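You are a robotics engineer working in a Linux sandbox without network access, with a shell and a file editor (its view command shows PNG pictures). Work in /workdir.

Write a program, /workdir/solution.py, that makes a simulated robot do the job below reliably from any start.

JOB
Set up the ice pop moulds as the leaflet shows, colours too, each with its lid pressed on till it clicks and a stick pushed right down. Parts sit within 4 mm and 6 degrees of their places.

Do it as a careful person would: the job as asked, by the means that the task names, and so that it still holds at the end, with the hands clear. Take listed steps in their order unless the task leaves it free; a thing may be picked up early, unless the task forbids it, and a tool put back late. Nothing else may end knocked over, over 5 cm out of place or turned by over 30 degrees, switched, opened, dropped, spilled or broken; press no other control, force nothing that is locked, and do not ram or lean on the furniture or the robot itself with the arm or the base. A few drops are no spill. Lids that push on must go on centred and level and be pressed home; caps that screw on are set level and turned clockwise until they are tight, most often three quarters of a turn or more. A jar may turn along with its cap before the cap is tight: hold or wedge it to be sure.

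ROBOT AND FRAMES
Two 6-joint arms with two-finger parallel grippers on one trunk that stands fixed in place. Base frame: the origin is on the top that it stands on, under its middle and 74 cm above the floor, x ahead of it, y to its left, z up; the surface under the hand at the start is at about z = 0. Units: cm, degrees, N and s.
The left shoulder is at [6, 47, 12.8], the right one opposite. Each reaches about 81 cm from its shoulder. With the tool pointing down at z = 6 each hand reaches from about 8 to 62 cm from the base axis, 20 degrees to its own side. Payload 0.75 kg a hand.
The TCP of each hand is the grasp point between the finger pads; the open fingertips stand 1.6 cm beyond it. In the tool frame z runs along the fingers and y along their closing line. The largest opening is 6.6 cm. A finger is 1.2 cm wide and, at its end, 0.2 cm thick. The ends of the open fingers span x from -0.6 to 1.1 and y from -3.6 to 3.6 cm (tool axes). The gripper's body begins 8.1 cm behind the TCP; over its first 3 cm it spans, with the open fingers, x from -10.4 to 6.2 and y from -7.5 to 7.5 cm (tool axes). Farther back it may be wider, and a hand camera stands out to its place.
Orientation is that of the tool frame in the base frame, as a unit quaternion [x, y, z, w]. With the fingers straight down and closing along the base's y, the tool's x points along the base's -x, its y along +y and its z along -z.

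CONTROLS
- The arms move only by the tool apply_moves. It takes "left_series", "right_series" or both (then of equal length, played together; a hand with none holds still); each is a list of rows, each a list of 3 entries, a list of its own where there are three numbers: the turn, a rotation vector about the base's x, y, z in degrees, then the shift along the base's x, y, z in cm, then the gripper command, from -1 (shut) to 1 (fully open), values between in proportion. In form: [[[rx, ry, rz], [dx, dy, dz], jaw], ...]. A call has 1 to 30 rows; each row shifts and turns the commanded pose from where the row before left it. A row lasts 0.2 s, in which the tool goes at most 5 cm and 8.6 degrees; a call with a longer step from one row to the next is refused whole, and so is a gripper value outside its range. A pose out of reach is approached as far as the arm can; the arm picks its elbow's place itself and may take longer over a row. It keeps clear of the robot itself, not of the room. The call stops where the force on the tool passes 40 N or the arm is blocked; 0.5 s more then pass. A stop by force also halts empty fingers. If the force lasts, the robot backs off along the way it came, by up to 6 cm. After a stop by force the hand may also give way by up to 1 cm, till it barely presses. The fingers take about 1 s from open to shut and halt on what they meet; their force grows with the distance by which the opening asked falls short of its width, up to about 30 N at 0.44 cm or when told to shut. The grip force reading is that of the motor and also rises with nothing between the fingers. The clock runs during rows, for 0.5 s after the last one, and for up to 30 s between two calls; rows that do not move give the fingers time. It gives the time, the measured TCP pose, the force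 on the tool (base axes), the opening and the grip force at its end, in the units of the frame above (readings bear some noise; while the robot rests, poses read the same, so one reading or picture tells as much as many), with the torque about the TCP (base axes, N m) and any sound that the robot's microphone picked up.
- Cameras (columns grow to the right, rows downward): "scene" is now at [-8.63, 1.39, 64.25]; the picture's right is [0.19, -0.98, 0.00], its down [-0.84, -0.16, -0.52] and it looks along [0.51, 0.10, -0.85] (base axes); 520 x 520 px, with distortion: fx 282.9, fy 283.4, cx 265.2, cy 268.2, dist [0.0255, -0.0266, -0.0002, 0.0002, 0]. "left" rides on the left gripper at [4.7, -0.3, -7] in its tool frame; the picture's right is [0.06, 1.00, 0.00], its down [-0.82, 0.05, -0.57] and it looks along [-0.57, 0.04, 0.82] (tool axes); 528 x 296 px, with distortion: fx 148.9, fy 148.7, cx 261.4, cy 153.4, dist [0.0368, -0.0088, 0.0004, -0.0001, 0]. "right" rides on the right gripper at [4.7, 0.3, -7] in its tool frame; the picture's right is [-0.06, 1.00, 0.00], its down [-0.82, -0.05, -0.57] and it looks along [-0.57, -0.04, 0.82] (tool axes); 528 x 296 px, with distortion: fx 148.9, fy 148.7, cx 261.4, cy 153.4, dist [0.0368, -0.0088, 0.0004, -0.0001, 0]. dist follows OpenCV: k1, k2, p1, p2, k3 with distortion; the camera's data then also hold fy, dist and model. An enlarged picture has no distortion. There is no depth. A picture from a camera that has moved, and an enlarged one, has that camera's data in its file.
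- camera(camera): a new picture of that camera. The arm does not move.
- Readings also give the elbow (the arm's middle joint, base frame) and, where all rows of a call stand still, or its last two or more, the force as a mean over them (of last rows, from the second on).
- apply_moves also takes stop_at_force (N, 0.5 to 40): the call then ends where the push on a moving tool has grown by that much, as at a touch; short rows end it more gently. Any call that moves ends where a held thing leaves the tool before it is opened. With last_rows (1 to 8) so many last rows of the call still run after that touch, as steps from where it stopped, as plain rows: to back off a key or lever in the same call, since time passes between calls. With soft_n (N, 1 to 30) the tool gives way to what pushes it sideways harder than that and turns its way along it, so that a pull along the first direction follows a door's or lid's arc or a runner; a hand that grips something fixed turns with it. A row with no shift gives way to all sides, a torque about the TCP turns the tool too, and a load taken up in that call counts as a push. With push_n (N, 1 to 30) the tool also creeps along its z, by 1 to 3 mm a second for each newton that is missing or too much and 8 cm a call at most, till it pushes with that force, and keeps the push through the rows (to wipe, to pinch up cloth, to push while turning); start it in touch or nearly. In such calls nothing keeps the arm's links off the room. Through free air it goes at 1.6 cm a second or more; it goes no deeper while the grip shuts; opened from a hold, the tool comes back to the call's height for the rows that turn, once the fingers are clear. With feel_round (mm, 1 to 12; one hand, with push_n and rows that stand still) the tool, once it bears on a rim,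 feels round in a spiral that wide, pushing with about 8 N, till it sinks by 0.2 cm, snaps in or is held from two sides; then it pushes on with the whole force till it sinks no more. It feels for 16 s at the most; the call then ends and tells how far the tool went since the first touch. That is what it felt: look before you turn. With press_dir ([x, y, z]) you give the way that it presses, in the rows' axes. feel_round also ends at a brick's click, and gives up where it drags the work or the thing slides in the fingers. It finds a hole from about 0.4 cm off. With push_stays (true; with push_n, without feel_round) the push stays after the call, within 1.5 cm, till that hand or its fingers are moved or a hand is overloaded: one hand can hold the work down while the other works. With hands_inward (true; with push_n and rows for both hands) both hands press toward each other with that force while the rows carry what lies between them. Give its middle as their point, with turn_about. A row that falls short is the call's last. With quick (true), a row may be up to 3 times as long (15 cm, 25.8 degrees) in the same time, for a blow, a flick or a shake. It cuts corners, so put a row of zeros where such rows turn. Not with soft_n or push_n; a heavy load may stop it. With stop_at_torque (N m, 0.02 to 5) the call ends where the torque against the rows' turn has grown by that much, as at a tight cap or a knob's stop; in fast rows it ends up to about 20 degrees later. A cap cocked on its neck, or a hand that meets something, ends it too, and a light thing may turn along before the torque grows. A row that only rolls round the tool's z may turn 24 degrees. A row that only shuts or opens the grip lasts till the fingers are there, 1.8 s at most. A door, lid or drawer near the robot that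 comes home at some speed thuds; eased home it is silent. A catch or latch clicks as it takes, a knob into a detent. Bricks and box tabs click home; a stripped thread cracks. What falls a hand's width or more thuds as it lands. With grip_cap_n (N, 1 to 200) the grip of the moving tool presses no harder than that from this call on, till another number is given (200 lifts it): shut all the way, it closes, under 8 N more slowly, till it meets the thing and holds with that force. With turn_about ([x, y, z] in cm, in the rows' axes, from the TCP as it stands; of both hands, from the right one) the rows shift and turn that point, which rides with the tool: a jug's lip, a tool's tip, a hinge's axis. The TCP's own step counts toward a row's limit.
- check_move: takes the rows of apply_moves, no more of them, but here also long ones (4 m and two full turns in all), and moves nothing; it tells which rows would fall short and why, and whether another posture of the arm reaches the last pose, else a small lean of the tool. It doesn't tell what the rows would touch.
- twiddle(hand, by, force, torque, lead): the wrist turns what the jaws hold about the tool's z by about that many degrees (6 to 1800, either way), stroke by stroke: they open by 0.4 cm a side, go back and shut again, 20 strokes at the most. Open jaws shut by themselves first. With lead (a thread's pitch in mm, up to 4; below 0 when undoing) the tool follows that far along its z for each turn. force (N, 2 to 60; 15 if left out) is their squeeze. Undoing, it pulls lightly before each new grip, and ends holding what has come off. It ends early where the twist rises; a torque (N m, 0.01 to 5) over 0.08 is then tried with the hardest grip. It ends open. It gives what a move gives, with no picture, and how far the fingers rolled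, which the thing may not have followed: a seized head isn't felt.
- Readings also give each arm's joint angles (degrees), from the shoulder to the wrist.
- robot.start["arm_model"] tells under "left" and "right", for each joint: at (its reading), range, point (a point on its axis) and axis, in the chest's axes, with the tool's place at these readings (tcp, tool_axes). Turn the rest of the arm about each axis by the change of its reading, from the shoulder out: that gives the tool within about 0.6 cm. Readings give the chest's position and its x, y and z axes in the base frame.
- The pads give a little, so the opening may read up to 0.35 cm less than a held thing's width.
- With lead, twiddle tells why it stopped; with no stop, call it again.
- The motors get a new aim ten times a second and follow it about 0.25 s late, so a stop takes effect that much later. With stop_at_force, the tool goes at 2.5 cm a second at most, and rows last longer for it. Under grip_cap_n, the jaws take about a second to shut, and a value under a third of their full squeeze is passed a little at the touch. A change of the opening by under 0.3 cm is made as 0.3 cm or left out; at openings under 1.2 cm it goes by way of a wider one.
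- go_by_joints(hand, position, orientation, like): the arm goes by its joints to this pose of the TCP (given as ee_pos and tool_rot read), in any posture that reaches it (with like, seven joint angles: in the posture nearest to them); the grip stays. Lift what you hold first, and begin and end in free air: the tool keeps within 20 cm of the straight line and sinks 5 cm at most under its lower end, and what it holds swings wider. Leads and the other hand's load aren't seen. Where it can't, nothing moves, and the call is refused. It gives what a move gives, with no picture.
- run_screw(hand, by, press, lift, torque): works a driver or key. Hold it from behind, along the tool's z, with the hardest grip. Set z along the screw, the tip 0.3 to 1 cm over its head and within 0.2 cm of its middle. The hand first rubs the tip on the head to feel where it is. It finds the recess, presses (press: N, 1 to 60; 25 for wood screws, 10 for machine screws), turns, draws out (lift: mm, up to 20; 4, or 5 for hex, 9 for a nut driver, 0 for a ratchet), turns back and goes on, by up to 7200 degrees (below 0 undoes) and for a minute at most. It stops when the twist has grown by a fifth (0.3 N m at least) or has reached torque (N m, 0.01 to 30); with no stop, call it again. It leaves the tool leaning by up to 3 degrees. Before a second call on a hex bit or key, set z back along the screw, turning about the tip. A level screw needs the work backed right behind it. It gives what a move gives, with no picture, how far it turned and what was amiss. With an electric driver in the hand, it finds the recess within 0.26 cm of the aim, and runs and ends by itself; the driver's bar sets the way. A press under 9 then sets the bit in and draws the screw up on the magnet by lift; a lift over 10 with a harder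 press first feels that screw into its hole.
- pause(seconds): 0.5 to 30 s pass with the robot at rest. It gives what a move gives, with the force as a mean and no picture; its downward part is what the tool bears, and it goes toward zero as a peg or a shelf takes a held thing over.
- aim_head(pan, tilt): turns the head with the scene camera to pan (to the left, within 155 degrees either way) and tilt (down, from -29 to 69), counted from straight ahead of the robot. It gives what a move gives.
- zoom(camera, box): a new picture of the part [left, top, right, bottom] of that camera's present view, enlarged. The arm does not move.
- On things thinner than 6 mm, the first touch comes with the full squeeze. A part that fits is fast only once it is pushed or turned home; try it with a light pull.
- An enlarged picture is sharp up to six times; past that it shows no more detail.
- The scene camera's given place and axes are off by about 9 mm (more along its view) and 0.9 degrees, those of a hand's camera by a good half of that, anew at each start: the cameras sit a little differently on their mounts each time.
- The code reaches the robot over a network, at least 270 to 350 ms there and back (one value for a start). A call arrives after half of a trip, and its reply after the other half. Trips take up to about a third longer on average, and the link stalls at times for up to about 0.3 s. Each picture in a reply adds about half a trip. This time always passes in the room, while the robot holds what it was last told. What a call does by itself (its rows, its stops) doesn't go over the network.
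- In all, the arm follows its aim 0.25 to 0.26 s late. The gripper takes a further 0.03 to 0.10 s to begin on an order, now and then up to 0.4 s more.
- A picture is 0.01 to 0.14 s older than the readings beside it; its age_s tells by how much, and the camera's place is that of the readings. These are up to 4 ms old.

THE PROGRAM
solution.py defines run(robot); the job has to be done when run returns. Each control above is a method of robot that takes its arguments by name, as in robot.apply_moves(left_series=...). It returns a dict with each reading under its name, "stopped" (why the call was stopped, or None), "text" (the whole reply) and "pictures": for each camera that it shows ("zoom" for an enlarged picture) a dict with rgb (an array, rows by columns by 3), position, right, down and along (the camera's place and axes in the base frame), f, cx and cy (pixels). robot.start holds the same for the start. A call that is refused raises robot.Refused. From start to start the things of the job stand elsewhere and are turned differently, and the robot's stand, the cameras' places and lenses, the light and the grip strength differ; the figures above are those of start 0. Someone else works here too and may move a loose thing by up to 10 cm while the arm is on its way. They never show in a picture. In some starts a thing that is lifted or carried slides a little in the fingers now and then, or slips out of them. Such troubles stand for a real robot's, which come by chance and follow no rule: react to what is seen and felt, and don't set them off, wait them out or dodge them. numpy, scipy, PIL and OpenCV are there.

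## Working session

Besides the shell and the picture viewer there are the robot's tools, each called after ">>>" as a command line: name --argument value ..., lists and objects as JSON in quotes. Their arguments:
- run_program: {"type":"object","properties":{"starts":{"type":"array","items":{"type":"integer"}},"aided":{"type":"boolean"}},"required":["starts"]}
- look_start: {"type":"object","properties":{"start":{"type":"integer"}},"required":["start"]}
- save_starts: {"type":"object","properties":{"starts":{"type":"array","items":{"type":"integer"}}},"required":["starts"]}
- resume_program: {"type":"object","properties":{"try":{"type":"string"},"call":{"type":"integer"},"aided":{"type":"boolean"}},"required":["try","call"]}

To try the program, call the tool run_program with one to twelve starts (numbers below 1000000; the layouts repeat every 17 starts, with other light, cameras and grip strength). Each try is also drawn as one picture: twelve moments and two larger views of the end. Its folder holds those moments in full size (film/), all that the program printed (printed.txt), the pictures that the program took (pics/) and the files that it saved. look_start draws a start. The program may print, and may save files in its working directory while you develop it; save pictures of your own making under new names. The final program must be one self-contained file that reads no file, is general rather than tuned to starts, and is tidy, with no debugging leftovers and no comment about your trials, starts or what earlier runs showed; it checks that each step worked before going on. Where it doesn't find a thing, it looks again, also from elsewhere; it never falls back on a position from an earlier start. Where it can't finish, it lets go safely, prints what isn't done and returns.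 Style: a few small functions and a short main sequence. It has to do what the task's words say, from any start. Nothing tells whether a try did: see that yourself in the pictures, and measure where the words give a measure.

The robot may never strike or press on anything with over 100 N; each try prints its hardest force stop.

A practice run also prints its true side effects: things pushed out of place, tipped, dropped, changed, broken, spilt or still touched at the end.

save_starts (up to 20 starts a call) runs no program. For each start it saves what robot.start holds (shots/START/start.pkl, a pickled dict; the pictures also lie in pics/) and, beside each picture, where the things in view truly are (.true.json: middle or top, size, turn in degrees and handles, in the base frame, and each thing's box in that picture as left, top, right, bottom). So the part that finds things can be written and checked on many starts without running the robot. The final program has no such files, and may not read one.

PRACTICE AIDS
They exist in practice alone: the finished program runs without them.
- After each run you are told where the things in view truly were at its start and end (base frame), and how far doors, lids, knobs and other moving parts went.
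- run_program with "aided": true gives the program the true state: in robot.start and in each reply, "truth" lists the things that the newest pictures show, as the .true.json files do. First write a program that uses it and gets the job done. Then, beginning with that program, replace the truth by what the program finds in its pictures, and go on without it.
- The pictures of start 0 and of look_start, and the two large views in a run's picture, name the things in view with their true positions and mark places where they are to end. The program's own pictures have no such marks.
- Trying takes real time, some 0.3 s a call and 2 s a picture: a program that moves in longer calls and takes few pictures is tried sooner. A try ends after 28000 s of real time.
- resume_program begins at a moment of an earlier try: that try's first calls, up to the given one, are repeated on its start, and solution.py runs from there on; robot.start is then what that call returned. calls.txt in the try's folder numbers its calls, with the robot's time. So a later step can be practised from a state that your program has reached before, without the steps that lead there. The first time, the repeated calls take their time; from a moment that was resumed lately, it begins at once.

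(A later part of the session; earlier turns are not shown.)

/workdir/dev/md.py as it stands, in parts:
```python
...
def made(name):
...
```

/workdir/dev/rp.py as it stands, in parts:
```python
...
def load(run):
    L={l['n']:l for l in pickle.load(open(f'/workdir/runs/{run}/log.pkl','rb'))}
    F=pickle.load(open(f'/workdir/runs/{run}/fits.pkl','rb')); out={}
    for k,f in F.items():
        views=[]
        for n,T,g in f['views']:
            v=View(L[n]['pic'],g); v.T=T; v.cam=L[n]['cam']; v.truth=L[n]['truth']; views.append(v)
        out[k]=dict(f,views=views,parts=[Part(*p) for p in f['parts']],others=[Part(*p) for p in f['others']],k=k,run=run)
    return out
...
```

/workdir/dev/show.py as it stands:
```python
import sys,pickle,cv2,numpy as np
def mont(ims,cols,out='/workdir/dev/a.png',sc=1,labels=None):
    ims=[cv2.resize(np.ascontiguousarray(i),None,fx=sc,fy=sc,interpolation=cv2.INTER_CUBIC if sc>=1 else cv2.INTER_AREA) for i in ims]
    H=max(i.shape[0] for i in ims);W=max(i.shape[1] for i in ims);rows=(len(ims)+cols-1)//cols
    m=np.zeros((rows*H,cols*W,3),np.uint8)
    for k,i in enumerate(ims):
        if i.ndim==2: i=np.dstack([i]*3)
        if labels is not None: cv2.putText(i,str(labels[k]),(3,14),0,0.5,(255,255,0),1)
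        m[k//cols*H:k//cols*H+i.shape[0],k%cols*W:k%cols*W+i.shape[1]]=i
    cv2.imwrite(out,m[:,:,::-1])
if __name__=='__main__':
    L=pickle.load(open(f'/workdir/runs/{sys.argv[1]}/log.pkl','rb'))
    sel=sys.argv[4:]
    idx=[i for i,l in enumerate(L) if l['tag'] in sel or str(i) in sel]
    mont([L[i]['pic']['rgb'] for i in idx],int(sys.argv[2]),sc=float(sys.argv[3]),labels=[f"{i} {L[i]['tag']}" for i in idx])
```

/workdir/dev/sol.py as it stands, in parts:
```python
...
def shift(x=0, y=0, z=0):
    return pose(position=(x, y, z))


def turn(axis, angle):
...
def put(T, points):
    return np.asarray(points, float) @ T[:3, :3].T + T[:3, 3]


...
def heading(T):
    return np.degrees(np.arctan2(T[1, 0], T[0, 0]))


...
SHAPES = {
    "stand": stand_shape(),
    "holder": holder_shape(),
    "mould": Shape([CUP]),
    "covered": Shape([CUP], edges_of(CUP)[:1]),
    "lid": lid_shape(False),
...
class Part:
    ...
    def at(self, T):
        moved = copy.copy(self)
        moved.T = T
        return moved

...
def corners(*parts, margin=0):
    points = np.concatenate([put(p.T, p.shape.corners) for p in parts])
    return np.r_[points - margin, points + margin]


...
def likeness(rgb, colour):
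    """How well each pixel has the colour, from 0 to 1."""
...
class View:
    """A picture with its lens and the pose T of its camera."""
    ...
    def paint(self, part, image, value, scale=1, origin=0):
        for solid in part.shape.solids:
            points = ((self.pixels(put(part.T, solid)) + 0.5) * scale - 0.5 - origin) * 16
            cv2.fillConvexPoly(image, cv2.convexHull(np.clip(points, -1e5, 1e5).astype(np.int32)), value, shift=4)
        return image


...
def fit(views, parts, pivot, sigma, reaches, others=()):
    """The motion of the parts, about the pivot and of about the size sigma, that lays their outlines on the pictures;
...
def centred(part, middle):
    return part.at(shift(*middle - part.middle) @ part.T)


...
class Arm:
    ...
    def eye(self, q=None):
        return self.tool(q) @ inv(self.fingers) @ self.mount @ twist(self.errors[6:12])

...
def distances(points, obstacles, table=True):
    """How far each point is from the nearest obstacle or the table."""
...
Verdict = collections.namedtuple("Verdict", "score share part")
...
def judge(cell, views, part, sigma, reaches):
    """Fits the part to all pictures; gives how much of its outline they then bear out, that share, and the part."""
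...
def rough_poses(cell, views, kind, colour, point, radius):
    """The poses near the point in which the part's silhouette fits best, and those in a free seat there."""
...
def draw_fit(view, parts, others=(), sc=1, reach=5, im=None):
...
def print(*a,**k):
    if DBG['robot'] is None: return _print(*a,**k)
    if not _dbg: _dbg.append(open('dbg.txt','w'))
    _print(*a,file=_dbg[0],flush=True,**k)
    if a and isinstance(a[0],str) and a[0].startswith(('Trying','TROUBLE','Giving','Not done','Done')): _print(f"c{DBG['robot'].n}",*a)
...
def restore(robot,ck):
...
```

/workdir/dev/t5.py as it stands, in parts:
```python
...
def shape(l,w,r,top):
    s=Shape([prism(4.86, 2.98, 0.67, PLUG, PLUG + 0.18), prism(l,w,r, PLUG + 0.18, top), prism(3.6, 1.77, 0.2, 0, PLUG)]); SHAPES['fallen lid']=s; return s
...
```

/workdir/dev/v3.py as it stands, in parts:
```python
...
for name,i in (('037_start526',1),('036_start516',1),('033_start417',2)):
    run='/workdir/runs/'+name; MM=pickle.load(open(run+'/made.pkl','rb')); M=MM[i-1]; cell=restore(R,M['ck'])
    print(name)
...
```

```bash
cd /workdir; for r in runs/038_*; do echo "== $r"; grep -h "MADE\|Trying\|cpu [0-9.]*$" $r/dbg.txt | cut -c1-150; done; grep -h -i "hardest\|N\b" runs/038_*/printed.txt | head
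```

```text
== runs/038_start532
cpu 47.669707536
== runs/038_start533
   MADE 1 c 102 (array([16.35, 66.27,  3.75]), array([0., 0., 1.]), -154, False, 0) cpu 9.3
cpu 67.279806829
== runs/038_start534
cpu 45.10099781700001
== runs/038_start535
cpu 41.068068749999995
== runs/038_start536
Trying again: the fingers did not get hold of the wood stick.
cpu 52.119430567
== runs/038_start537
Trying again: the wood stick has slipped out of the fingers.
   MADE 1 c 571 (array([ 20.94, -18.26,   0.04]), array([ 0.88, -0.47,  0.  ]), 62, True, 0) cpu 10.1
cpu 55.175867753999995
== runs/038_start538
cpu 41.429025717
== runs/038_start539
Trying again: the white lid has slipped out of the fingers.
   MADE 1 c 342 (array([ 24.88, -18.12,   1.14]), array([ 0.83,  0.15, -0.53]), -80, True, 0) cpu 9.7
cpu 54.656532778
== runs/038_start543
   MADE 1 c 89 (array([ 14.06, -59.69,   1.05]), array([0., 0., 1.]), -178, False, 0) cpu 10.9
cpu 57.078431842
== runs/038_start550
   MADE 1 c 101 (array([17.4 , 66.34,  3.75]), array([0., 0., 1.]), 26, False, 0) cpu 9.4
cpu 68.41685405
== runs/038_start560
   MADE 1 c 96 None cpu 9.0
   MADE 2 c 103 None cpu 9.2
   MADE 3 c 114 None cpu 10.3
   MADE 4 c 149 None cpu 10.1
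   MADE 5 c 157 (array([ 14.98, -59.34,   1.05]), array([0., 0., 1.]), 3, False, 0) cpu 10.4
cpu 94.053572857
== runs/038_start577
   MADE 1 c 96 None cpu 9.4
   MADE 2 c 107 (array([ 13.97, -59.27,   1.05]), array([0., 0., 1.]), 3, False, 0) cpu 9.7
Trying again: the fingers did not get hold of the white lid.
   MADE 3 c 335 (array([ 25.87, -26.59,   1.05]), array([0., 0., 1.]), 84, False, 0) cpu 9.6
cpu 74.74477155699999
c627 Done: six moulds stand in the holder with lids and sticks.
c849 Done: six moulds stand in the holder with lids and sticks.
c650 Done: six moulds stand in the holder with lids and sticks.
c582 Done: six moulds stand in the holder with lids and sticks.
c371 Trying again: the fingers did not get hold of the wood stick.
c639 Done: six moulds stand in the holder with lids and sticks.
c552 Trying again: the wood stick has slipped out of the fingers.
c624 Done: six moulds stand in the holder with lids and sticks.
c586 Done: six moulds stand in the holder with lids and sticks.
c319 Trying again: the white lid has slipped out of the fingers.
```

View /workdir/runs/038_start560/film.png

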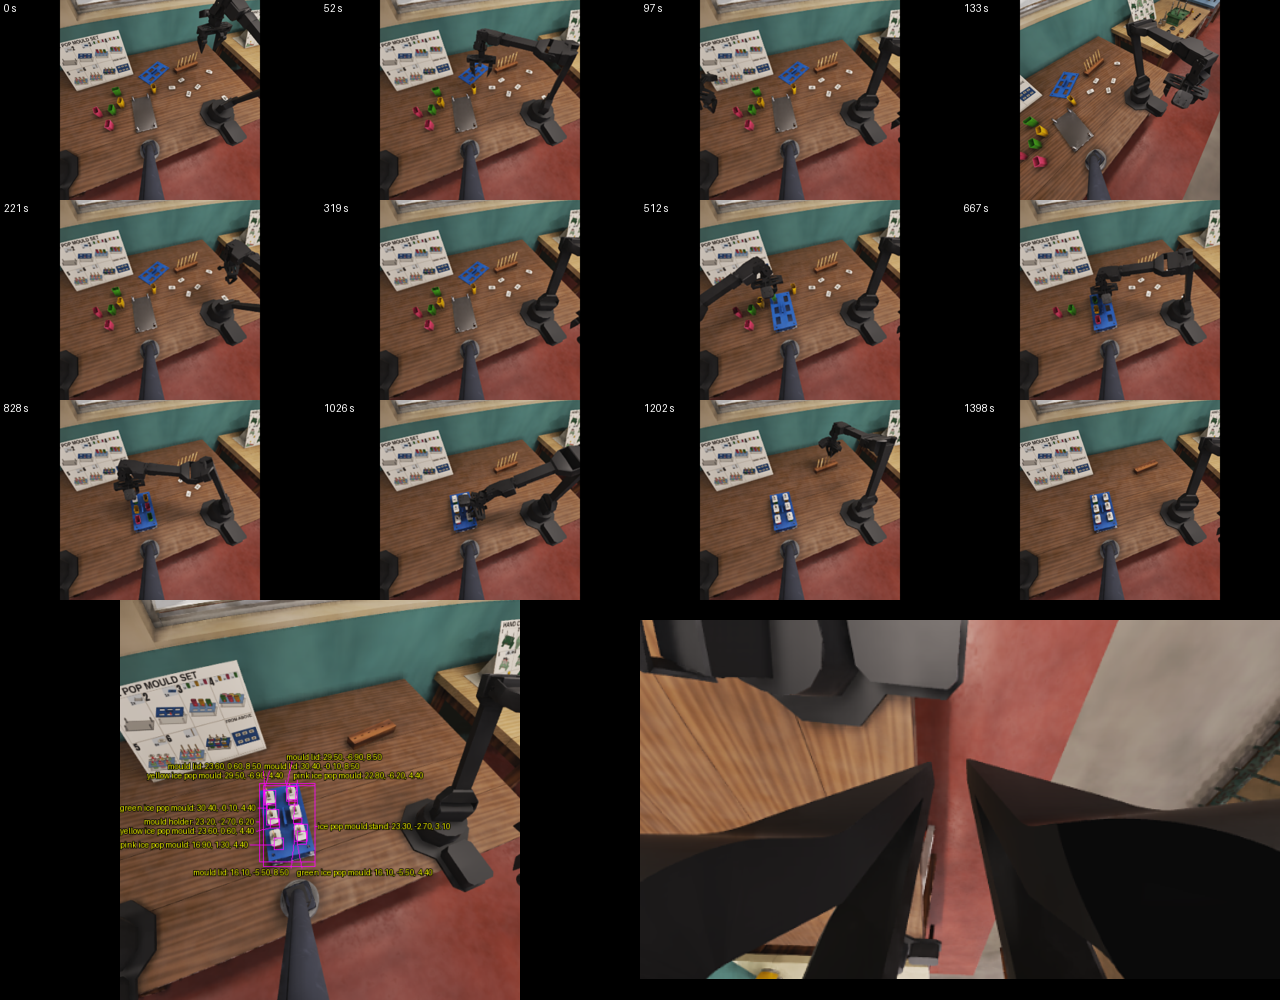

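```bash
cd /workdir/dev; cat > v4.py <<'EOF'
from rp import *
import sys
run='/workdir/runs/'+sys.argv[1]; MM=pickle.load(open(run+'/made.pkl','rb')); L=pickle.load(open(run+'/log.pkl','rb'))
for M in MM: print(M['views'][0][0],np.round(M['point'],1))
ims=[]
for l in L:
    if l['box'] is None and 75<l['n']<165 :
        im=cv2.resize(l['pic']['rgb'],None,fx=296/l['pic']['rgb'].shape[0],fy=296/l['pic']['rgb'].shape[0]); im=np.pad(im,((0,0),(0,528-im.shape[1]),(0,0))); cv2.putText(im,f"{l['n']} {l['cam']}",(3,14),0,.5,(255,255,0),1); ims.append(im)
while len(ims)%3: ims.append(0*ims[0])
top=np.vstack([np.hstack(ims[i:i+3]) for i in range(0,len(ims),3)])
ms=[cv2.imread(f'{run}/m{i+1:02d}.jpg')[:,:,::-1] for i in range(len(MM))]
cv2.imwrite('a.png',np.vstack([top]+[cv2.resize(m,(1584,296))[::1] for m in ms[:4]])[:,:,::-1])
EOF
python3 v4.py 038_start560
```

```text
92 [ 3.8 57.7  1.5]
98 [11.2 74.7  1.5]
110 [ 15.1 -59.    1.5]
145 [ 15.2 -58.9   1.5]
153 [ 14.6 -58.7   1.5]
```

View /workdir/dev/a.png

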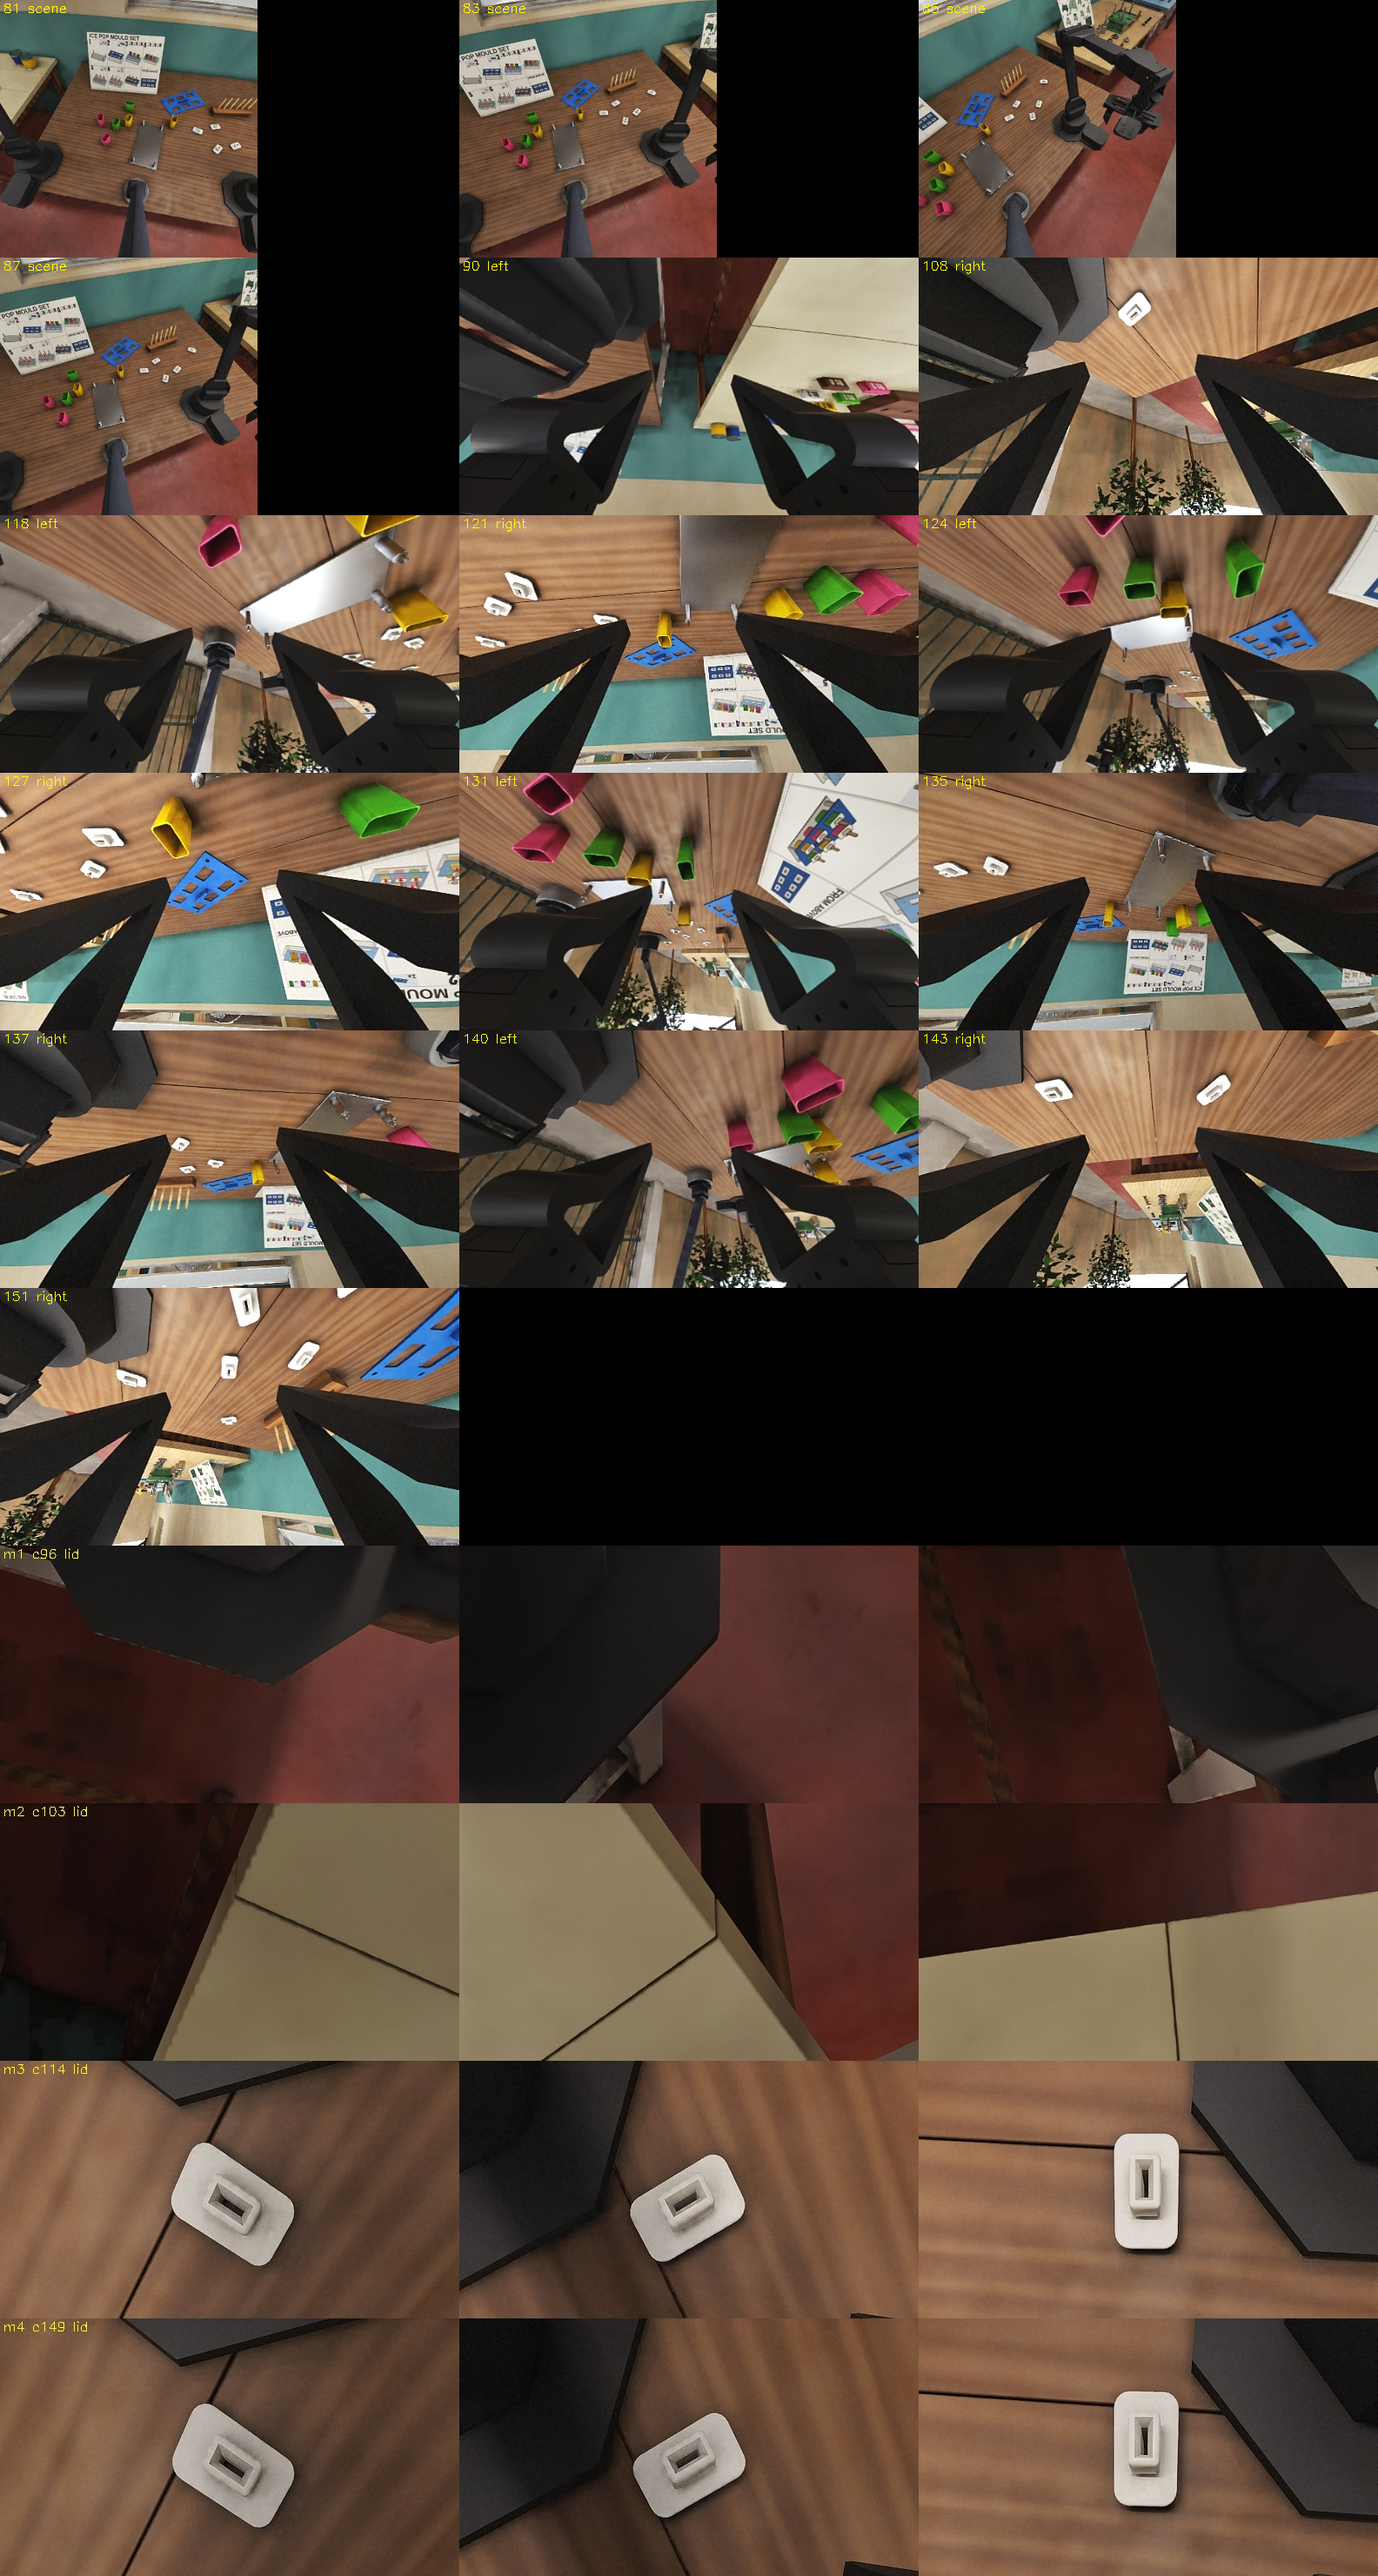

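```bash
cd /workdir/dev; grep "made out" ../runs/038_start560/dbg.txt; grep -A3 "^right\|^left" ../runs/038_start560/dbg.txt | grep -v fit#; cat > v5.py <<'EOF'
from rp import *
import sys
class R: start={}
run='/workdir/runs/'+sys.argv[1]; MM=pickle.load(open(run+'/made.pkl','rb')); L={l['n']:l for l in pickle.load(open(run+'/log.pkl','rb'))}
rows=[]
for i in map(int,sys.argv[2:]):
    M=MM[i-1]; cell=restore(R,M['ck']); views=[]
    for n,T,g in M['views']:
        v=View(L[n]['pic'],g,L[n]['cam']); v.T=T; views.append(v)
    guesses = rough_poses(cell, views, M['kind'],M['colour'],M['point'],M['radius'])
    verdicts = [judge(cell, views, p, [0.5] * 3 + [3 if p.depth else 8] * 3, (14, 9, 5, 4)) for p in guesses]
    for g,v in zip(guesses,verdicts): print(g.middle,g.T[:3,2],round(heading(g.T)),'->',round(v.score),round(v.share,2),v.part.middle,v.part.T[:3,2],round(heading(v.part.T)))
    p=max(verdicts,key=lambda v:v.score).part
    rows.append(np.hstack([draw_fit(v,[p],cell.parts,1) for v in views]))
cv2.imwrite('a.png',np.vstack(rows)[:,:,::-1])
EOF
python3 v5.py 038_start560 3 5
```

```text
   made out white lid 12 0.45 [-1.39 52.99  2.53] [-0.98  0.05  0.17] 0
   made out white lid 0 0.11 [11.08 74.67  1.32] [0.01 0.95 0.32] 0
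   made out white lid 90 0.57 [ 15.   -59.32   1.11] [0.1  0.12 0.99] 0
   made out white lid 64 0.59 [ 14.84 -59.36   0.42] [ 0.08 -0.03  1.  ] 0
   made out white lid 84 0.61 [ 14.95 -59.38   0.51] [-0.03 -0.04  1.  ] 0
right 9 [-0.29 -0.17 -0.27  1.08  2.71  1.8   0.34  0.23  1.63 -0.06  0.22  0.15  1.08 -0.48  0.1   0.09  0.34  0.36] 0.32870332658584
   fingers [ 0.22  0.06 -0.06]
left 9 [ 0.11 -0.02  0.03 -0.61 -2.16 -0.12 -0.3  -0.12 -1.15  0.48 -0.46 -0.22 -0.31 -0.09  0.08 -0.01  0.02  0.14] 0.2703687536679616
   fingers [ 0.35 -0.04 -0.  ]
   group steel stand [-0.03  0.01 -0.02  0.    0.    0.04]
[ 14.88 -59.38   0.27] [-0.07 -0.1  -0.99] 4 -> 25 0.41 [ 14.93 -59.33   0.4 ] [ 0.03 -0.34 -0.94] 3
[ 14.86 -59.36   0.25] [-0.13  0.01 -0.99] -173 -> 25 0.41 [ 14.92 -59.33   0.41] [ 0.03 -0.34 -0.94] -177
[ 14.87 -59.39   0.08] [-0.21 -0.07 -0.98] -177 -> 25 0.41 [ 14.93 -59.33   0.4 ] [ 0.03 -0.34 -0.94] -177
[ 14.89 -59.34   0.24] [-0.07  0.02 -1.  ] 10 -> 25 0.41 [ 14.93 -59.33   0.4 ] [ 0.03 -0.34 -0.94] 3
[ 14.87 -59.35   0.16] [-0.18  0.3  -0.94] -3 -> 29 0.44 [ 14.92 -59.45   0.41] [-0.06  0.53 -0.85] 3
[ 14.87 -59.43   0.9 ] [-0.01 -0.13  0.99] 7 -> 87 0.56 [ 15.   -59.32   1.1 ] [0.1  0.12 0.99] 4
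[ 14.86 -59.36   0.25] [-0.01 -0.14 -0.99] 11 -> 25 0.41 [ 14.93 -59.33   0.41] [ 0.03 -0.34 -0.94] 3
[ 14.94 -59.42   0.75] [ 0.08 -0.11  0.99] -171 -> 60 0.58 [ 14.87 -59.33   0.38] [ 0.08 -0.02  1.  ] -175
[ 14.9  -59.34   0.27] [-0.09  0.44 -0.89] 7 -> 29 0.44 [ 14.92 -59.45   0.41] [-0.05  0.53 -0.85] 3
[ 14.84 -59.34   0.12] [-0.29  0.35 -0.89] 2 -> 29 0.44 [ 14.92 -59.45   0.41] [-0.06  0.53 -0.85] 3
[ 14.91 -59.37   0.41] [ 0.07 -0.32 -0.94] 5 -> 25 0.41 [ 14.93 -59.33   0.41] [ 0.03 -0.35 -0.94] 3
[ 14.83 -59.41   0.17] [-0.22 -0.23 -0.95] 176 -> 25 0.41 [ 14.93 -59.33   0.41] [ 0.02 -0.34 -0.94] -177
[ 14.89 -59.38   0.3 ] [ 0.04 -0.16 -0.99] 13 -> 25 0.41 [ 14.93 -59.33   0.41] [ 0.03 -0.34 -0.94] 3
[ 14.77 -59.45  -0.01] [-0.33 -0.32 -0.89] -178 -> 24 0.41 [ 14.93 -59.33   0.4 ] [-0.   -0.34 -0.94] -177
[ 15.15 -59.39   1.03] [ 0.39 -0.17  0.9 ] -170 -> 22 0.46 [ 14.88 -59.32   0.33] [ 0.19 -0.02  0.98] -175
[ 14.73 -59.46   1.01] [-0.15 -0.08  0.98] 7 -> 51 0.53 [ 15.01 -59.32   0.49] [-0.05  0.02  1.  ] 2
[ 14.91 -59.39   0.36] [-0.07 -0.1  -0.99] 4 -> 29 0.43 [ 14.93 -59.34   0.45] [ 0.03 -0.35 -0.94] 3
[ 14.91 -59.39   0.36] [-0.13  0.01 -0.99] -173 -> 26 0.41 [ 14.94 -59.34   0.44] [-0.   -0.35 -0.94] -177
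[ 14.93 -59.39   0.27] [-0.21 -0.07 -0.98] -177 -> 27 0.41 [ 14.94 -59.34   0.45] [-0.   -0.35 -0.94] -177
[ 14.88 -59.43   0.91] [-0.01 -0.13  0.99] 7 -> 79 0.61 [ 14.95 -59.37   0.5 ] [-0.03 -0.04  1.  ] 2
[ 14.95 -59.43   0.87] [ 0.08 -0.11  0.99] -171 -> 44 0.5 [ 14.96 -59.46   0.51] [ 0.01 -0.18  0.98] -177
[ 14.9  -59.36   0.3 ] [-0.07  0.02 -1.  ] 10 -> 26 0.41 [ 14.94 -59.34   0.44] [-0.   -0.35 -0.94] 3
[ 14.9  -59.3    0.25] [-0.29  0.35 -0.89] 2 -> 30 0.44 [ 14.91 -59.45   0.43] [-0.06  0.51 -0.86] 3
[ 14.87 -59.42   0.58] [ 0.07 -0.32 -0.94] 5 -> 30 0.43 [ 14.93 -59.35   0.48] [ 0.04 -0.36 -0.93] 2
[ 14.75 -59.45   1.03] [-0.15 -0.08  0.98] 7 -> 82 0.61 [ 14.95 -59.38   0.5 ] [-0.02 -0.04  1.  ] 3
[ 14.86 -59.31   0.45] [-0.09  0.44 -0.89] 7 -> 30 0.44 [ 14.92 -59.45   0.43] [-0.05  0.51 -0.86] 3
[ 14.91 -59.36   0.25] [-0.18  0.3  -0.94] -3 -> 30 0.44 [ 14.91 -59.45   0.43] [-0.06  0.5  -0.86] 3
[ 14.91 -59.39   0.36] [-0.01 -0.14 -0.99] 11 -> 29 0.43 [ 14.93 -59.34   0.45] [ 0.03 -0.35 -0.94] 3
[ 14.84 -59.29   0.72] [-0.02  0.33  0.95] -178 -> 41 0.43 [ 14.9  -59.09   1.17] [-0.05  0.45  0.89] -178
[ 14.88 -59.41   0.49] [ 0.13 -0.36 -0.92] -180 -> 30 0.43 [ 14.93 -59.35   0.48] [ 0.05 -0.36 -0.93] -178
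[ 14.84 -59.43   0.65] [ 0.28 -0.23 -0.93] 179 -> 30 0.43 [ 14.93 -59.35   0.48] [ 0.05 -0.36 -0.93] -178
[ 14.89 -59.41   0.37] [-0.22 -0.23 -0.95] 176 -> 30 0.43 [ 14.93 -59.34   0.46] [ 0.02 -0.35 -0.94] -177
```

View /workdir/dev/a.png

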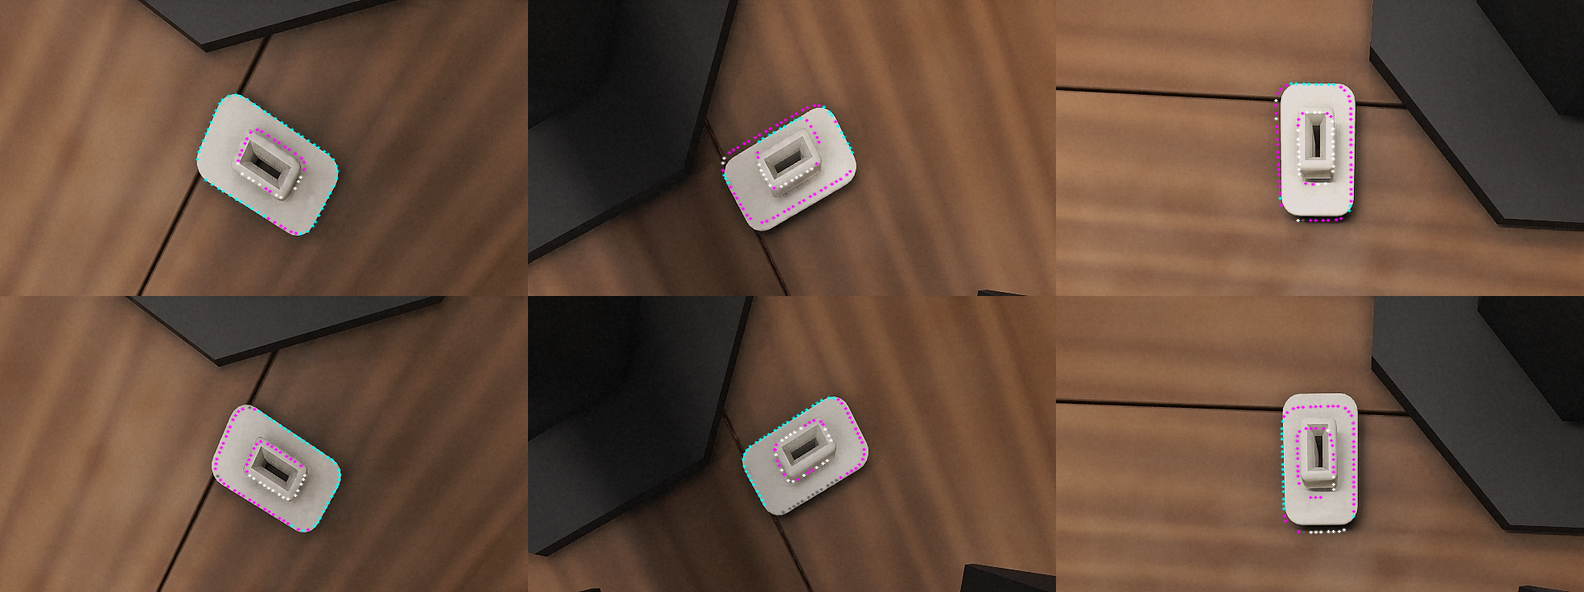

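```bash
cd /workdir/dev; nproc; free -g | head -2; cat > v6.py <<'EOF'
from rp import *
import glob, multiprocessing as mp
class R: start={}
VAR={'old':([0.1]*3+[0.7]*3,(4,3)),'mid':([0.2]*3+[1]*3,(9,4,3)),'big':([0.25]*3+[2]*3,(12,6,3))}
def job(run):
    MM=pickle.load(open(run+'/made.pkl','rb')); L={l['n']:l for l in pickle.load(open(run+'/log.pkl','rb'))}; out=[]
    for i,M in enumerate(MM):
        if len(MM)>30 and M['found'] is None and i%3: continue
        try:
            cell=restore(R,M['ck']); views=[]
            for n,T,g in M['views']:
                v=View(L[n]['pic'],g,L[n]['cam']); v.T=T; views.append(v)
            guesses = rough_poses(cell, views, M['kind'],M['colour'],M['point'],M['radius'])
        except Exception as e: continue
        res={}
        for name,(sg,rc) in VAR.items():
            def jd(part,sigma,reaches):
                part = part.at(fit(views, [part], shift(*part.middle), sigma, reaches, cell.parts).motion @ part.T)
                fits = [fit([view], [part], shift(*part.middle), sg, rc, cell.parts) for view in views]
                count, visible = sum(f.count for f in fits), sum(f.visible for f in fits)
                sunk = max(0, -distances(corners(part), [p for p in cell.parts if p.kind == "rack"] * (not part.depth)).min() - 0.3)
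                return Verdict(count * (count / (visible + 1)) ** 2 * np.exp(-sunk), count / (visible + 1), part)
            verdicts = [jd(p, [0.5] * 3 + [3 if p.depth else 8] * 3, (14, 9, 5, 4)) for p in guesses]
            best = [v.part for v in sorted(verdicts, key=lambda v: -v.score)[:3]]
            turned = [centred(p.at(p.T @ T), p.middle) for p in best for T in (np.eye(4), turn("x", 180))]
            s,sh,p=max([jd(p, [0.3] * 3 + [4] * 3, (9, 5, 4)) for p in turned],key=lambda v:v.score)
            fill=[]
            for v in views:
                m=v.paint(p,np.zeros(v.rgb.shape[:2],np.uint8),1)>0
                fill.append(likeness(v.rgb,p.colour)[m].mean() if m.any() else 0)
            res[name]=(s,sh,p.T,np.mean(fill))
        out.append(dict(run=run[-12:],i=i+1,kind=M['kind'],found=M['found'],res=res))
    return out
if __name__=='__main__':
    runs=[os.path.dirname(f) for f in sorted(glob.glob('/workdir/runs/*/made.pkl'),key=lambda f:-os.path.getsize(f))]
    with mp.Pool(os.cpu_count()) as P: out=sum(P.map(job,runs,1),[])
    pickle.dump(out,open('/tmp/v6.pkl','wb'))
EOF
OMP_NUM_THREADS=1 OPENBLAS_NUM_THREADS=1 timeout 3000 python3 v6.py; echo done
```

```text
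2
               total        used        free      shared  buff/cache   available
Mem:               3           0           2           0           0           3
Still running in the background as job /tmp/bash_jobs.1000/065a89e6d955 (pid 14569).
```

```bash
cd /workdir/dev; cat > v7.py <<'EOF'
from rp import *
out=pickle.load(open('/tmp/v6.pkl','rb')); print(len(out))
for o in sorted(out,key=lambda o:(o['kind'],o['found'] is None)):
    r=o['res']
    if o['found'] is None and not any(v[0]>30 and v[1]>.5 for v in r.values()): continue
    T0=r['old'][2]; mid=lambda T:put(T,SHAPES[o['kind']].middle)
    print(o['run'].replace('start',''),o['i'],o['kind'],'F' if o['found'] is not None else '-',mid(T0).round(0),' | '.join(f"{v[0]:.0f} {v[1]:.2f} c{v[3]:.2f} z{v[2][2,2]:.2f}" for v in r.values()))
EOF
python3 v7.py
```

```text
185
037_531 22 holder F [24.  5.  6.] 538 0.94 c0.81 z1.00 | 533 0.93 c0.81 z1.00 | 535 0.93 c0.81 z1.00
025_244 3 holder F [58.  8.  1.] 738 0.98 c0.75 z1.00 | 735 0.98 c0.75 z1.00 | 735 0.98 c0.75 z1.00
024_300 4 holder F [ 60. -10.   1.] 702 0.97 c0.77 z1.00 | 701 0.97 c0.77 z1.00 | 701 0.97 c0.77 z1.00
033_417 1 holder F [57.  9.  1.] 595 0.94 c0.82 z1.00 | 593 0.94 c0.82 z1.00 | 593 0.94 c0.82 z1.00
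037_524 1 holder F [56.  0.  1.] 594 0.93 c0.81 z1.00 | 594 0.93 c0.81 z1.00 | 594 0.93 c0.81 z1.00
036_514 1 holder F [54. -2.  1.] 619 0.94 c0.80 z1.00 | 617 0.94 c0.80 z1.00 | 616 0.94 c0.80 z1.00
035_511 1 holder F [57.  0.  1.] 621 0.94 c0.82 z1.00 | 621 0.94 c0.82 z1.00 | 620 0.94 c0.82 z1.00
037_531 1 holder - [28.  4.  6.] 101 0.53 c0.62 z1.00 | 196 0.66 c0.57 z-1.00 | 195 0.66 c0.57 z-1.00
037_531 2 holder - [24.  5.  6.] 673 0.95 c0.73 z1.00 | 676 0.96 c0.73 z1.00 | 676 0.96 c0.73 z1.00
037_531 3 holder - [24.  5.  6.] 612 0.95 c0.72 z1.00 | 608 0.95 c0.72 z1.00 | 610 0.95 c0.72 z1.00
037_531 4 holder - [30.  4.  4.] 188 0.65 c0.58 z-1.00 | 191 0.65 c0.58 z-1.00 | 192 0.65 c0.58 z-1.00
037_531 5 holder - [28.  4.  6.] 101 0.53 c0.62 z1.00 | 216 0.67 c0.58 z-1.00 | 214 0.66 c0.58 z-1.00
037_531 6 holder - [24.  5.  6.] 530 0.93 c0.80 z1.00 | 529 0.93 c0.80 z1.00 | 529 0.93 c0.80 z1.00
037_531 7 holder - [24.  5.  6.] 483 0.92 c0.81 z1.00 | 483 0.92 c0.81 z1.00 | 479 0.92 c0.81 z1.00
037_531 8 holder - [24.  5.  6.] 610 0.93 c0.73 z1.00 | 605 0.93 c0.73 z1.00 | 604 0.93 c0.73 z1.00
037_531 9 holder - [24.  5.  6.] 535 0.94 c0.81 z1.00 | 533 0.93 c0.81 z1.00 | 533 0.93 c0.81 z1.00
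037_531 10 holder - [24.  5.  6.] 598 0.96 c0.69 z1.00 | 602 0.96 c0.69 z1.00 | 596 0.96 c0.69 z1.00
037_531 13 holder - [24.  5.  6.] 596 0.96 c0.70 z1.00 | 601 0.96 c0.70 z1.00 | 602 0.96 c0.70 z1.00
037_531 14 holder - [30.  4.  4.] 217 0.66 c0.58 z-1.00 | 218 0.67 c0.58 z-1.00 | 196 0.66 c0.58 z-1.00
037_531 15 holder - [24.  5.  6.] 676 0.95 c0.73 z1.00 | 674 0.95 c0.73 z1.00 | 675 0.95 c0.73 z1.00
037_531 16 holder - [24.  5.  6.] 617 0.95 c0.71 z1.00 | 608 0.95 c0.71 z1.00 | 615 0.95 c0.71 z1.00
037_531 17 holder - [30.  4.  4.] 194 0.66 c0.58 z-1.00 | 198 0.66 c0.58 z-1.00 | 197 0.66 c0.58 z-1.00
037_531 18 holder - [27.  4.  6.] 125 0.58 c0.63 z1.00 | 124 0.57 c0.63 z1.00 | 132 0.58 c0.63 z1.00
037_531 19 holder - [24.  5.  6.] 527 0.93 c0.80 z1.00 | 531 0.93 c0.80 z1.00 | 531 0.93 c0.80 z1.00
037_531 20 holder - [24.  5.  6.] 485 0.92 c0.81 z1.00 | 485 0.92 c0.81 z1.00 | 486 0.92 c0.81 z1.00
037_531 21 holder - [24.  5.  6.] 603 0.93 c0.73 z1.00 | 604 0.93 c0.73 z1.00 | 603 0.93 c0.73 z1.00
037_526 81 lid F [16. 50.  4.] 45 0.78 c0.26 z-0.10 | 54 0.79 c0.26 z-0.10 | 50 0.73 c0.26 z-0.10
037_526 95 lid F [16. 49.  4.] 48 0.73 c0.26 z-0.30 | 58 0.76 c0.26 z-0.30 | 57 0.74 c0.26 z-0.30
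030_407 12 lid F [ 15. -60.   1.] 182 0.71 c0.99 z1.00 | 191 0.72 c0.99 z1.00 | 205 0.74 c0.99 z1.00
024_244 3 lid F [30. -4.  1.] 208 0.75 c0.97 z1.00 | 211 0.75 c0.97 z1.00 | 214 0.76 c0.97 z1.00
033_424 10 lid F [ 14. -60.   1.] 207 0.74 c0.98 z1.00 | 215 0.75 c0.98 z1.00 | 222 0.76 c0.98 z1.00
024_305 8 lid F [ 15. -60.   1.] 188 0.72 c0.99 z1.00 | 188 0.72 c0.99 z1.00 | 190 0.72 c0.99 z1.00
038_560 5 lid F [ 15. -59.   1.] 84 0.61 c0.96 z1.00 | 165 0.76 c0.96 z1.00 | 171 0.77 c0.96 z1.00
038_577 2 lid F [ 14. -59.   1.] 117 0.66 c0.98 z1.00 | 171 0.75 c0.98 z1.00 | 183 0.77 c0.98 z1.00
038_577 3 lid F [ 26. -27.   1.] 230 0.77 c0.98 z1.00 | 232 0.77 c0.98 z1.00 | 233 0.78 c0.98 z1.00
024_304 1 lid F [ 43. -27.   1.] 211 0.76 c0.97 z1.00 | 214 0.76 c0.97 z1.00 | 215 0.76 c0.97 z1.00
024_304 2 lid F [ 39. -17.   1.] 200 0.74 c0.96 z1.00 | 202 0.74 c0.96 z1.00 | 202 0.74 c0.96 z1.00
033_431 2 lid F [ 19. -17.   1.] 235 0.78 c0.97 z1.00 | 238 0.78 c0.97 z1.00 | 241 0.79 c0.97 z1.00
035_502 1 lid F [ 17. -32.   1.] 225 0.77 c0.98 z1.00 | 229 0.77 c0.98 z1.00 | 231 0.77 c0.98 z1.00
038_539 1 lid F [ 25. -18.   1.] 140 0.63 c0.97 z-0.53 | 141 0.63 c0.97 z-0.53 | 144 0.64 c0.97 z-0.53
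025_307 1 lid F [ 39. -14.   1.] 194 0.73 c0.98 z1.00 | 199 0.73 c0.98 z1.00 | 201 0.74 c0.98 z1.00
024_301 1 lid F [ 25. -32.   1.] 222 0.76 c0.98 z1.00 | 223 0.76 c0.98 z1.00 | 225 0.76 c0.98 z1.00
037_529 1 lid F [ 34. -25.   1.] 265 0.81 c0.97 z1.00 | 264 0.81 c0.97 z1.00 | 264 0.80 c0.97 z1.00
025_303 1 lid F [ 19. -13.   1.] 237 0.78 c0.98 z1.00 | 234 0.78 c0.98 z1.00 | 234 0.78 c0.98 z1.00
030_409 1 lid F [ 29. -14.   1.] 241 0.78 c0.96 z1.00 | 245 0.78 c0.96 z1.00 | 248 0.79 c0.96 z1.00
033_421 1 lid F [ 14. -10.   1.] 206 0.74 c0.99 z1.00 | 205 0.74 c0.99 z1.00 | 206 0.74 c0.99 z1.00
030_411 1 lid F [ 27. -11.   1.] 211 0.75 c0.97 z1.00 | 208 0.75 c0.97 z1.00 | 211 0.75 c0.97 z1.00
033_412 1 lid F [ 18. -13.   1.] 222 0.76 c0.97 z1.00 | 222 0.76 c0.97 z1.00 | 222 0.76 c0.97 z1.00
038_543 1 lid F [ 14. -60.   1.] 191 0.73 c0.99 z1.00 | 190 0.73 c0.99 z1.00 | 191 0.73 c0.99 z1.00
036_509 1 lid F [ 16. -59.   1.] 123 0.67 c0.97 z1.00 | 173 0.76 c0.97 z1.00 | 180 0.76 c0.97 z1.00
038_560 3 lid - [ 15. -59.   1.] 90 0.57 c0.94 z0.99 | 159 0.69 c0.94 z0.99 | 199 0.73 c0.94 z0.99
038_560 4 lid - [ 15. -59.   0.] 64 0.59 c0.96 z1.00 | 112 0.71 c0.96 z1.00 | 130 0.75 c0.96 z1.00
024_244 1 mould F [18. 66.  4.] 528 0.99 c0.86 z1.00 | 528 0.99 c0.86 z1.00 | 528 0.99 c0.86 z1.00
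024_244 2 mould F [31. 36.  2.] 494 0.93 c0.94 z0.04 | 545 0.96 c0.94 z0.04 | 550 0.96 c0.94 z0.04
025_244 1 mould F [18. 66.  4.] 518 0.99 c0.87 z1.00 | 518 0.99 c0.87 z1.00 | 518 0.99 c0.87 z1.00
033_431 1 mould F [20. 66.  4.] 484 0.99 c0.85 z1.00 | 486 0.99 c0.85 z1.00 | 486 0.99 c0.85 z1.00
037_524 2 mould F [20. 27.  1.] 435 0.91 c0.90 z0.03 | 444 0.92 c0.90 z0.03 | 450 0.92 c0.90 z0.03
027_247 1 mould F [37. 28.  1.] 441 0.89 c0.94 z0.01 | 477 0.92 c0.94 z0.04 | 500 0.93 c0.94 z0.01
027_247 2 mould F [22. 33.  1.] 440 0.87 c0.94 z0.04 | 465 0.89 c0.94 z0.04 | 490 0.90 c0.94 z0.04
025_247 1 mould F [31. 28.  1.] 512 0.88 c0.95 z0.04 | 536 0.90 c0.94 z0.02 | 571 0.92 c0.94 z0.02
025_247 2 mould F [17. 33.  1.] 398 0.89 c0.92 z0.03 | 417 0.90 c0.92 z0.03 | 428 0.91 c0.92 z0.03
038_550 1 mould F [17. 66.  4.] 482 0.99 c0.84 z1.00 | 483 0.99 c0.84 z1.00 | 483 0.99 c0.84 z1.00
038_533 1 mould F [16. 66.  4.] 482 0.99 c0.82 z1.00 | 483 0.99 c0.82 z1.00 | 481 0.99 c0.82 z1.00
036_516 1 mould F [18. 66.  4.] 569 0.99 c0.90 z1.00 | 569 0.99 c0.90 z1.00 | 570 0.99 c0.90 z1.00
033_414 1 mould F [17. 65.  4.] 438 0.99 c0.85 z1.00 | 438 0.99 c0.85 z1.00 | 438 0.99 c0.85 z1.00
024_247 19 stick F [ 52. -69.  10.] 44 0.54 c0.23 z-0.01 | 45 0.54 c0.23 z0.01 | 45 0.54 c0.23 z-0.01
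024_247 39 stick F [56. -6.  6.] 155 0.69 c0.52 z1.00 | 160 0.70 c0.52 z1.00 | 177 0.73 c0.51 z1.00
024_247 59 stick F [56. -6.  6.] 189 0.74 c0.54 z-1.00 | 189 0.74 c0.54 z-1.00 | 191 0.75 c0.53 z1.00
024_247 60 stick F [24. -1.  0.] 698 1.00 c0.96 z-0.00 | 696 1.00 c0.96 z0.00 | 697 1.00 c0.96 z-0.00
024_247 61 stick F [8. 4. 1.] 349 0.81 c0.59 z-0.00 | 391 0.84 c0.57 z-0.01 | 490 0.92 c0.62 z-0.16
024_247 64 stick F [18. -6.  0.] 422 0.87 c0.76 z0.00 | 539 0.94 c0.76 z0.00 | 591 0.97 c0.75 z-0.00
024_247 68 stick F [ 21. -22.   0.] 508 0.92 c0.78 z0.00 | 511 0.92 c0.78 z0.00 | 512 0.92 c0.78 z0.00
024_247 71 stick F [18. -4.  0.] 372 0.82 c0.73 z0.02 | 383 0.83 c0.73 z0.02 | 383 0.83 c0.73 z0.02
030_407 13 stick F [ 31. -27.   0.] 518 1.00 c0.98 z-0.00 | 517 1.00 c0.98 z-0.00 | 516 1.00 c0.98 z0.00
024_244 4 stick F [8. 0. 3.] 475 0.95 c0.88 z-0.54 | 476 0.95 c0.88 z-0.54 | 476 0.95 c0.88 z-0.54
024_244 5 stick F [8. 5. 0.] 414 0.90 c0.75 z-0.01 | 415 0.90 c0.75 z-0.01 | 415 0.90 c0.75 z-0.01
024_244 6 stick F [18.  6.  0.] 562 0.99 c0.93 z-0.00 | 569 0.99 c0.93 z-0.00 | 572 0.99 c0.93 z-0.00
024_244 7 stick F [18.  0.  0.] 430 0.91 c0.76 z0.00 | 433 0.91 c0.76 z0.00 | 436 0.91 c0.76 z0.00
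024_244 8 stick F [24. -6.  0.] 557 0.99 c0.99 z0.00 | 567 0.99 c0.99 z-0.00 | 570 1.00 c0.99 z0.00
024_244 10 stick F [25. -4.  1.] 257 0.75 c0.78 z0.03 | 270 0.76 c0.78 z0.03 | 353 0.84 c0.78 z0.03
025_244 4 stick F [ 15. -12.   0.] 540 0.98 c0.96 z-0.00 | 563 1.00 c0.96 z-0.00 | 566 1.00 c0.96 z-0.00
030_410 1 stick F [ 47. -20.   9.] 149 0.71 c0.54 z1.00 | 157 0.72 c0.54 z1.00 | 161 0.73 c0.54 z1.00
030_410 2 stick F [ 46. -17.   6.] 100 0.65 c0.52 z-1.00 | 109 0.65 c0.45 z-1.00 | 119 0.69 c0.52 z-1.00
030_410 3 stick F [ 47. -20.   8.] 155 0.72 c0.52 z-1.00 | 164 0.74 c0.51 z1.00 | 165 0.74 c0.52 z-1.00
028_244 1 stick F [ 15. -12.   0.] 486 0.99 c0.96 z-0.00 | 496 1.00 c0.96 z0.00 | 497 1.00 c0.96 z0.00
028_244 2 stick F [ 15. -12.   0.] 485 0.99 c0.97 z0.00 | 496 1.00 c0.97 z-0.00 | 495 1.00 c0.97 z0.00
033_417 2 stick F [ 17. -15.   0.] 510 0.98 c0.94 z0.00 | 519 0.99 c0.94 z-0.00 | 523 0.99 c0.94 z0.00
038_537 1 stick F [ 21. -18.   0.] 492 0.99 c0.91 z0.00 | 491 0.99 c0.91 z0.00 | 492 0.99 c0.91 z-0.00
035_505 1 stick F [ 50. -19.   6.] 69 0.89 c0.65 z1.00 | 70 0.89 c0.65 z1.00 | 70 0.89 c0.65 z1.00
029_244 1 stick F [ 21. -11.   0.] 467 0.98 c0.98 z-0.00 | 480 0.99 c0.98 z-0.00 | 482 0.99 c0.98 z-0.00
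024_303 1 stick F [ 12. -15.   0.] 617 1.00 c0.98 z-0.01 | 618 1.00 c0.98 z-0.01 | 618 1.00 c0.98 z-0.01
035_510 1 stick F [ 25. -29.   0.] 520 0.97 c0.82 z0.00 | 532 0.98 c0.82 z-0.00 | 534 0.98 c0.82 z-0.00
030_403 1 stick F [ 50. -18.   9.] 162 0.73 c0.67 z1.00 | 167 0.73 c0.67 z1.00 | 166 0.73 c0.68 z1.00
```

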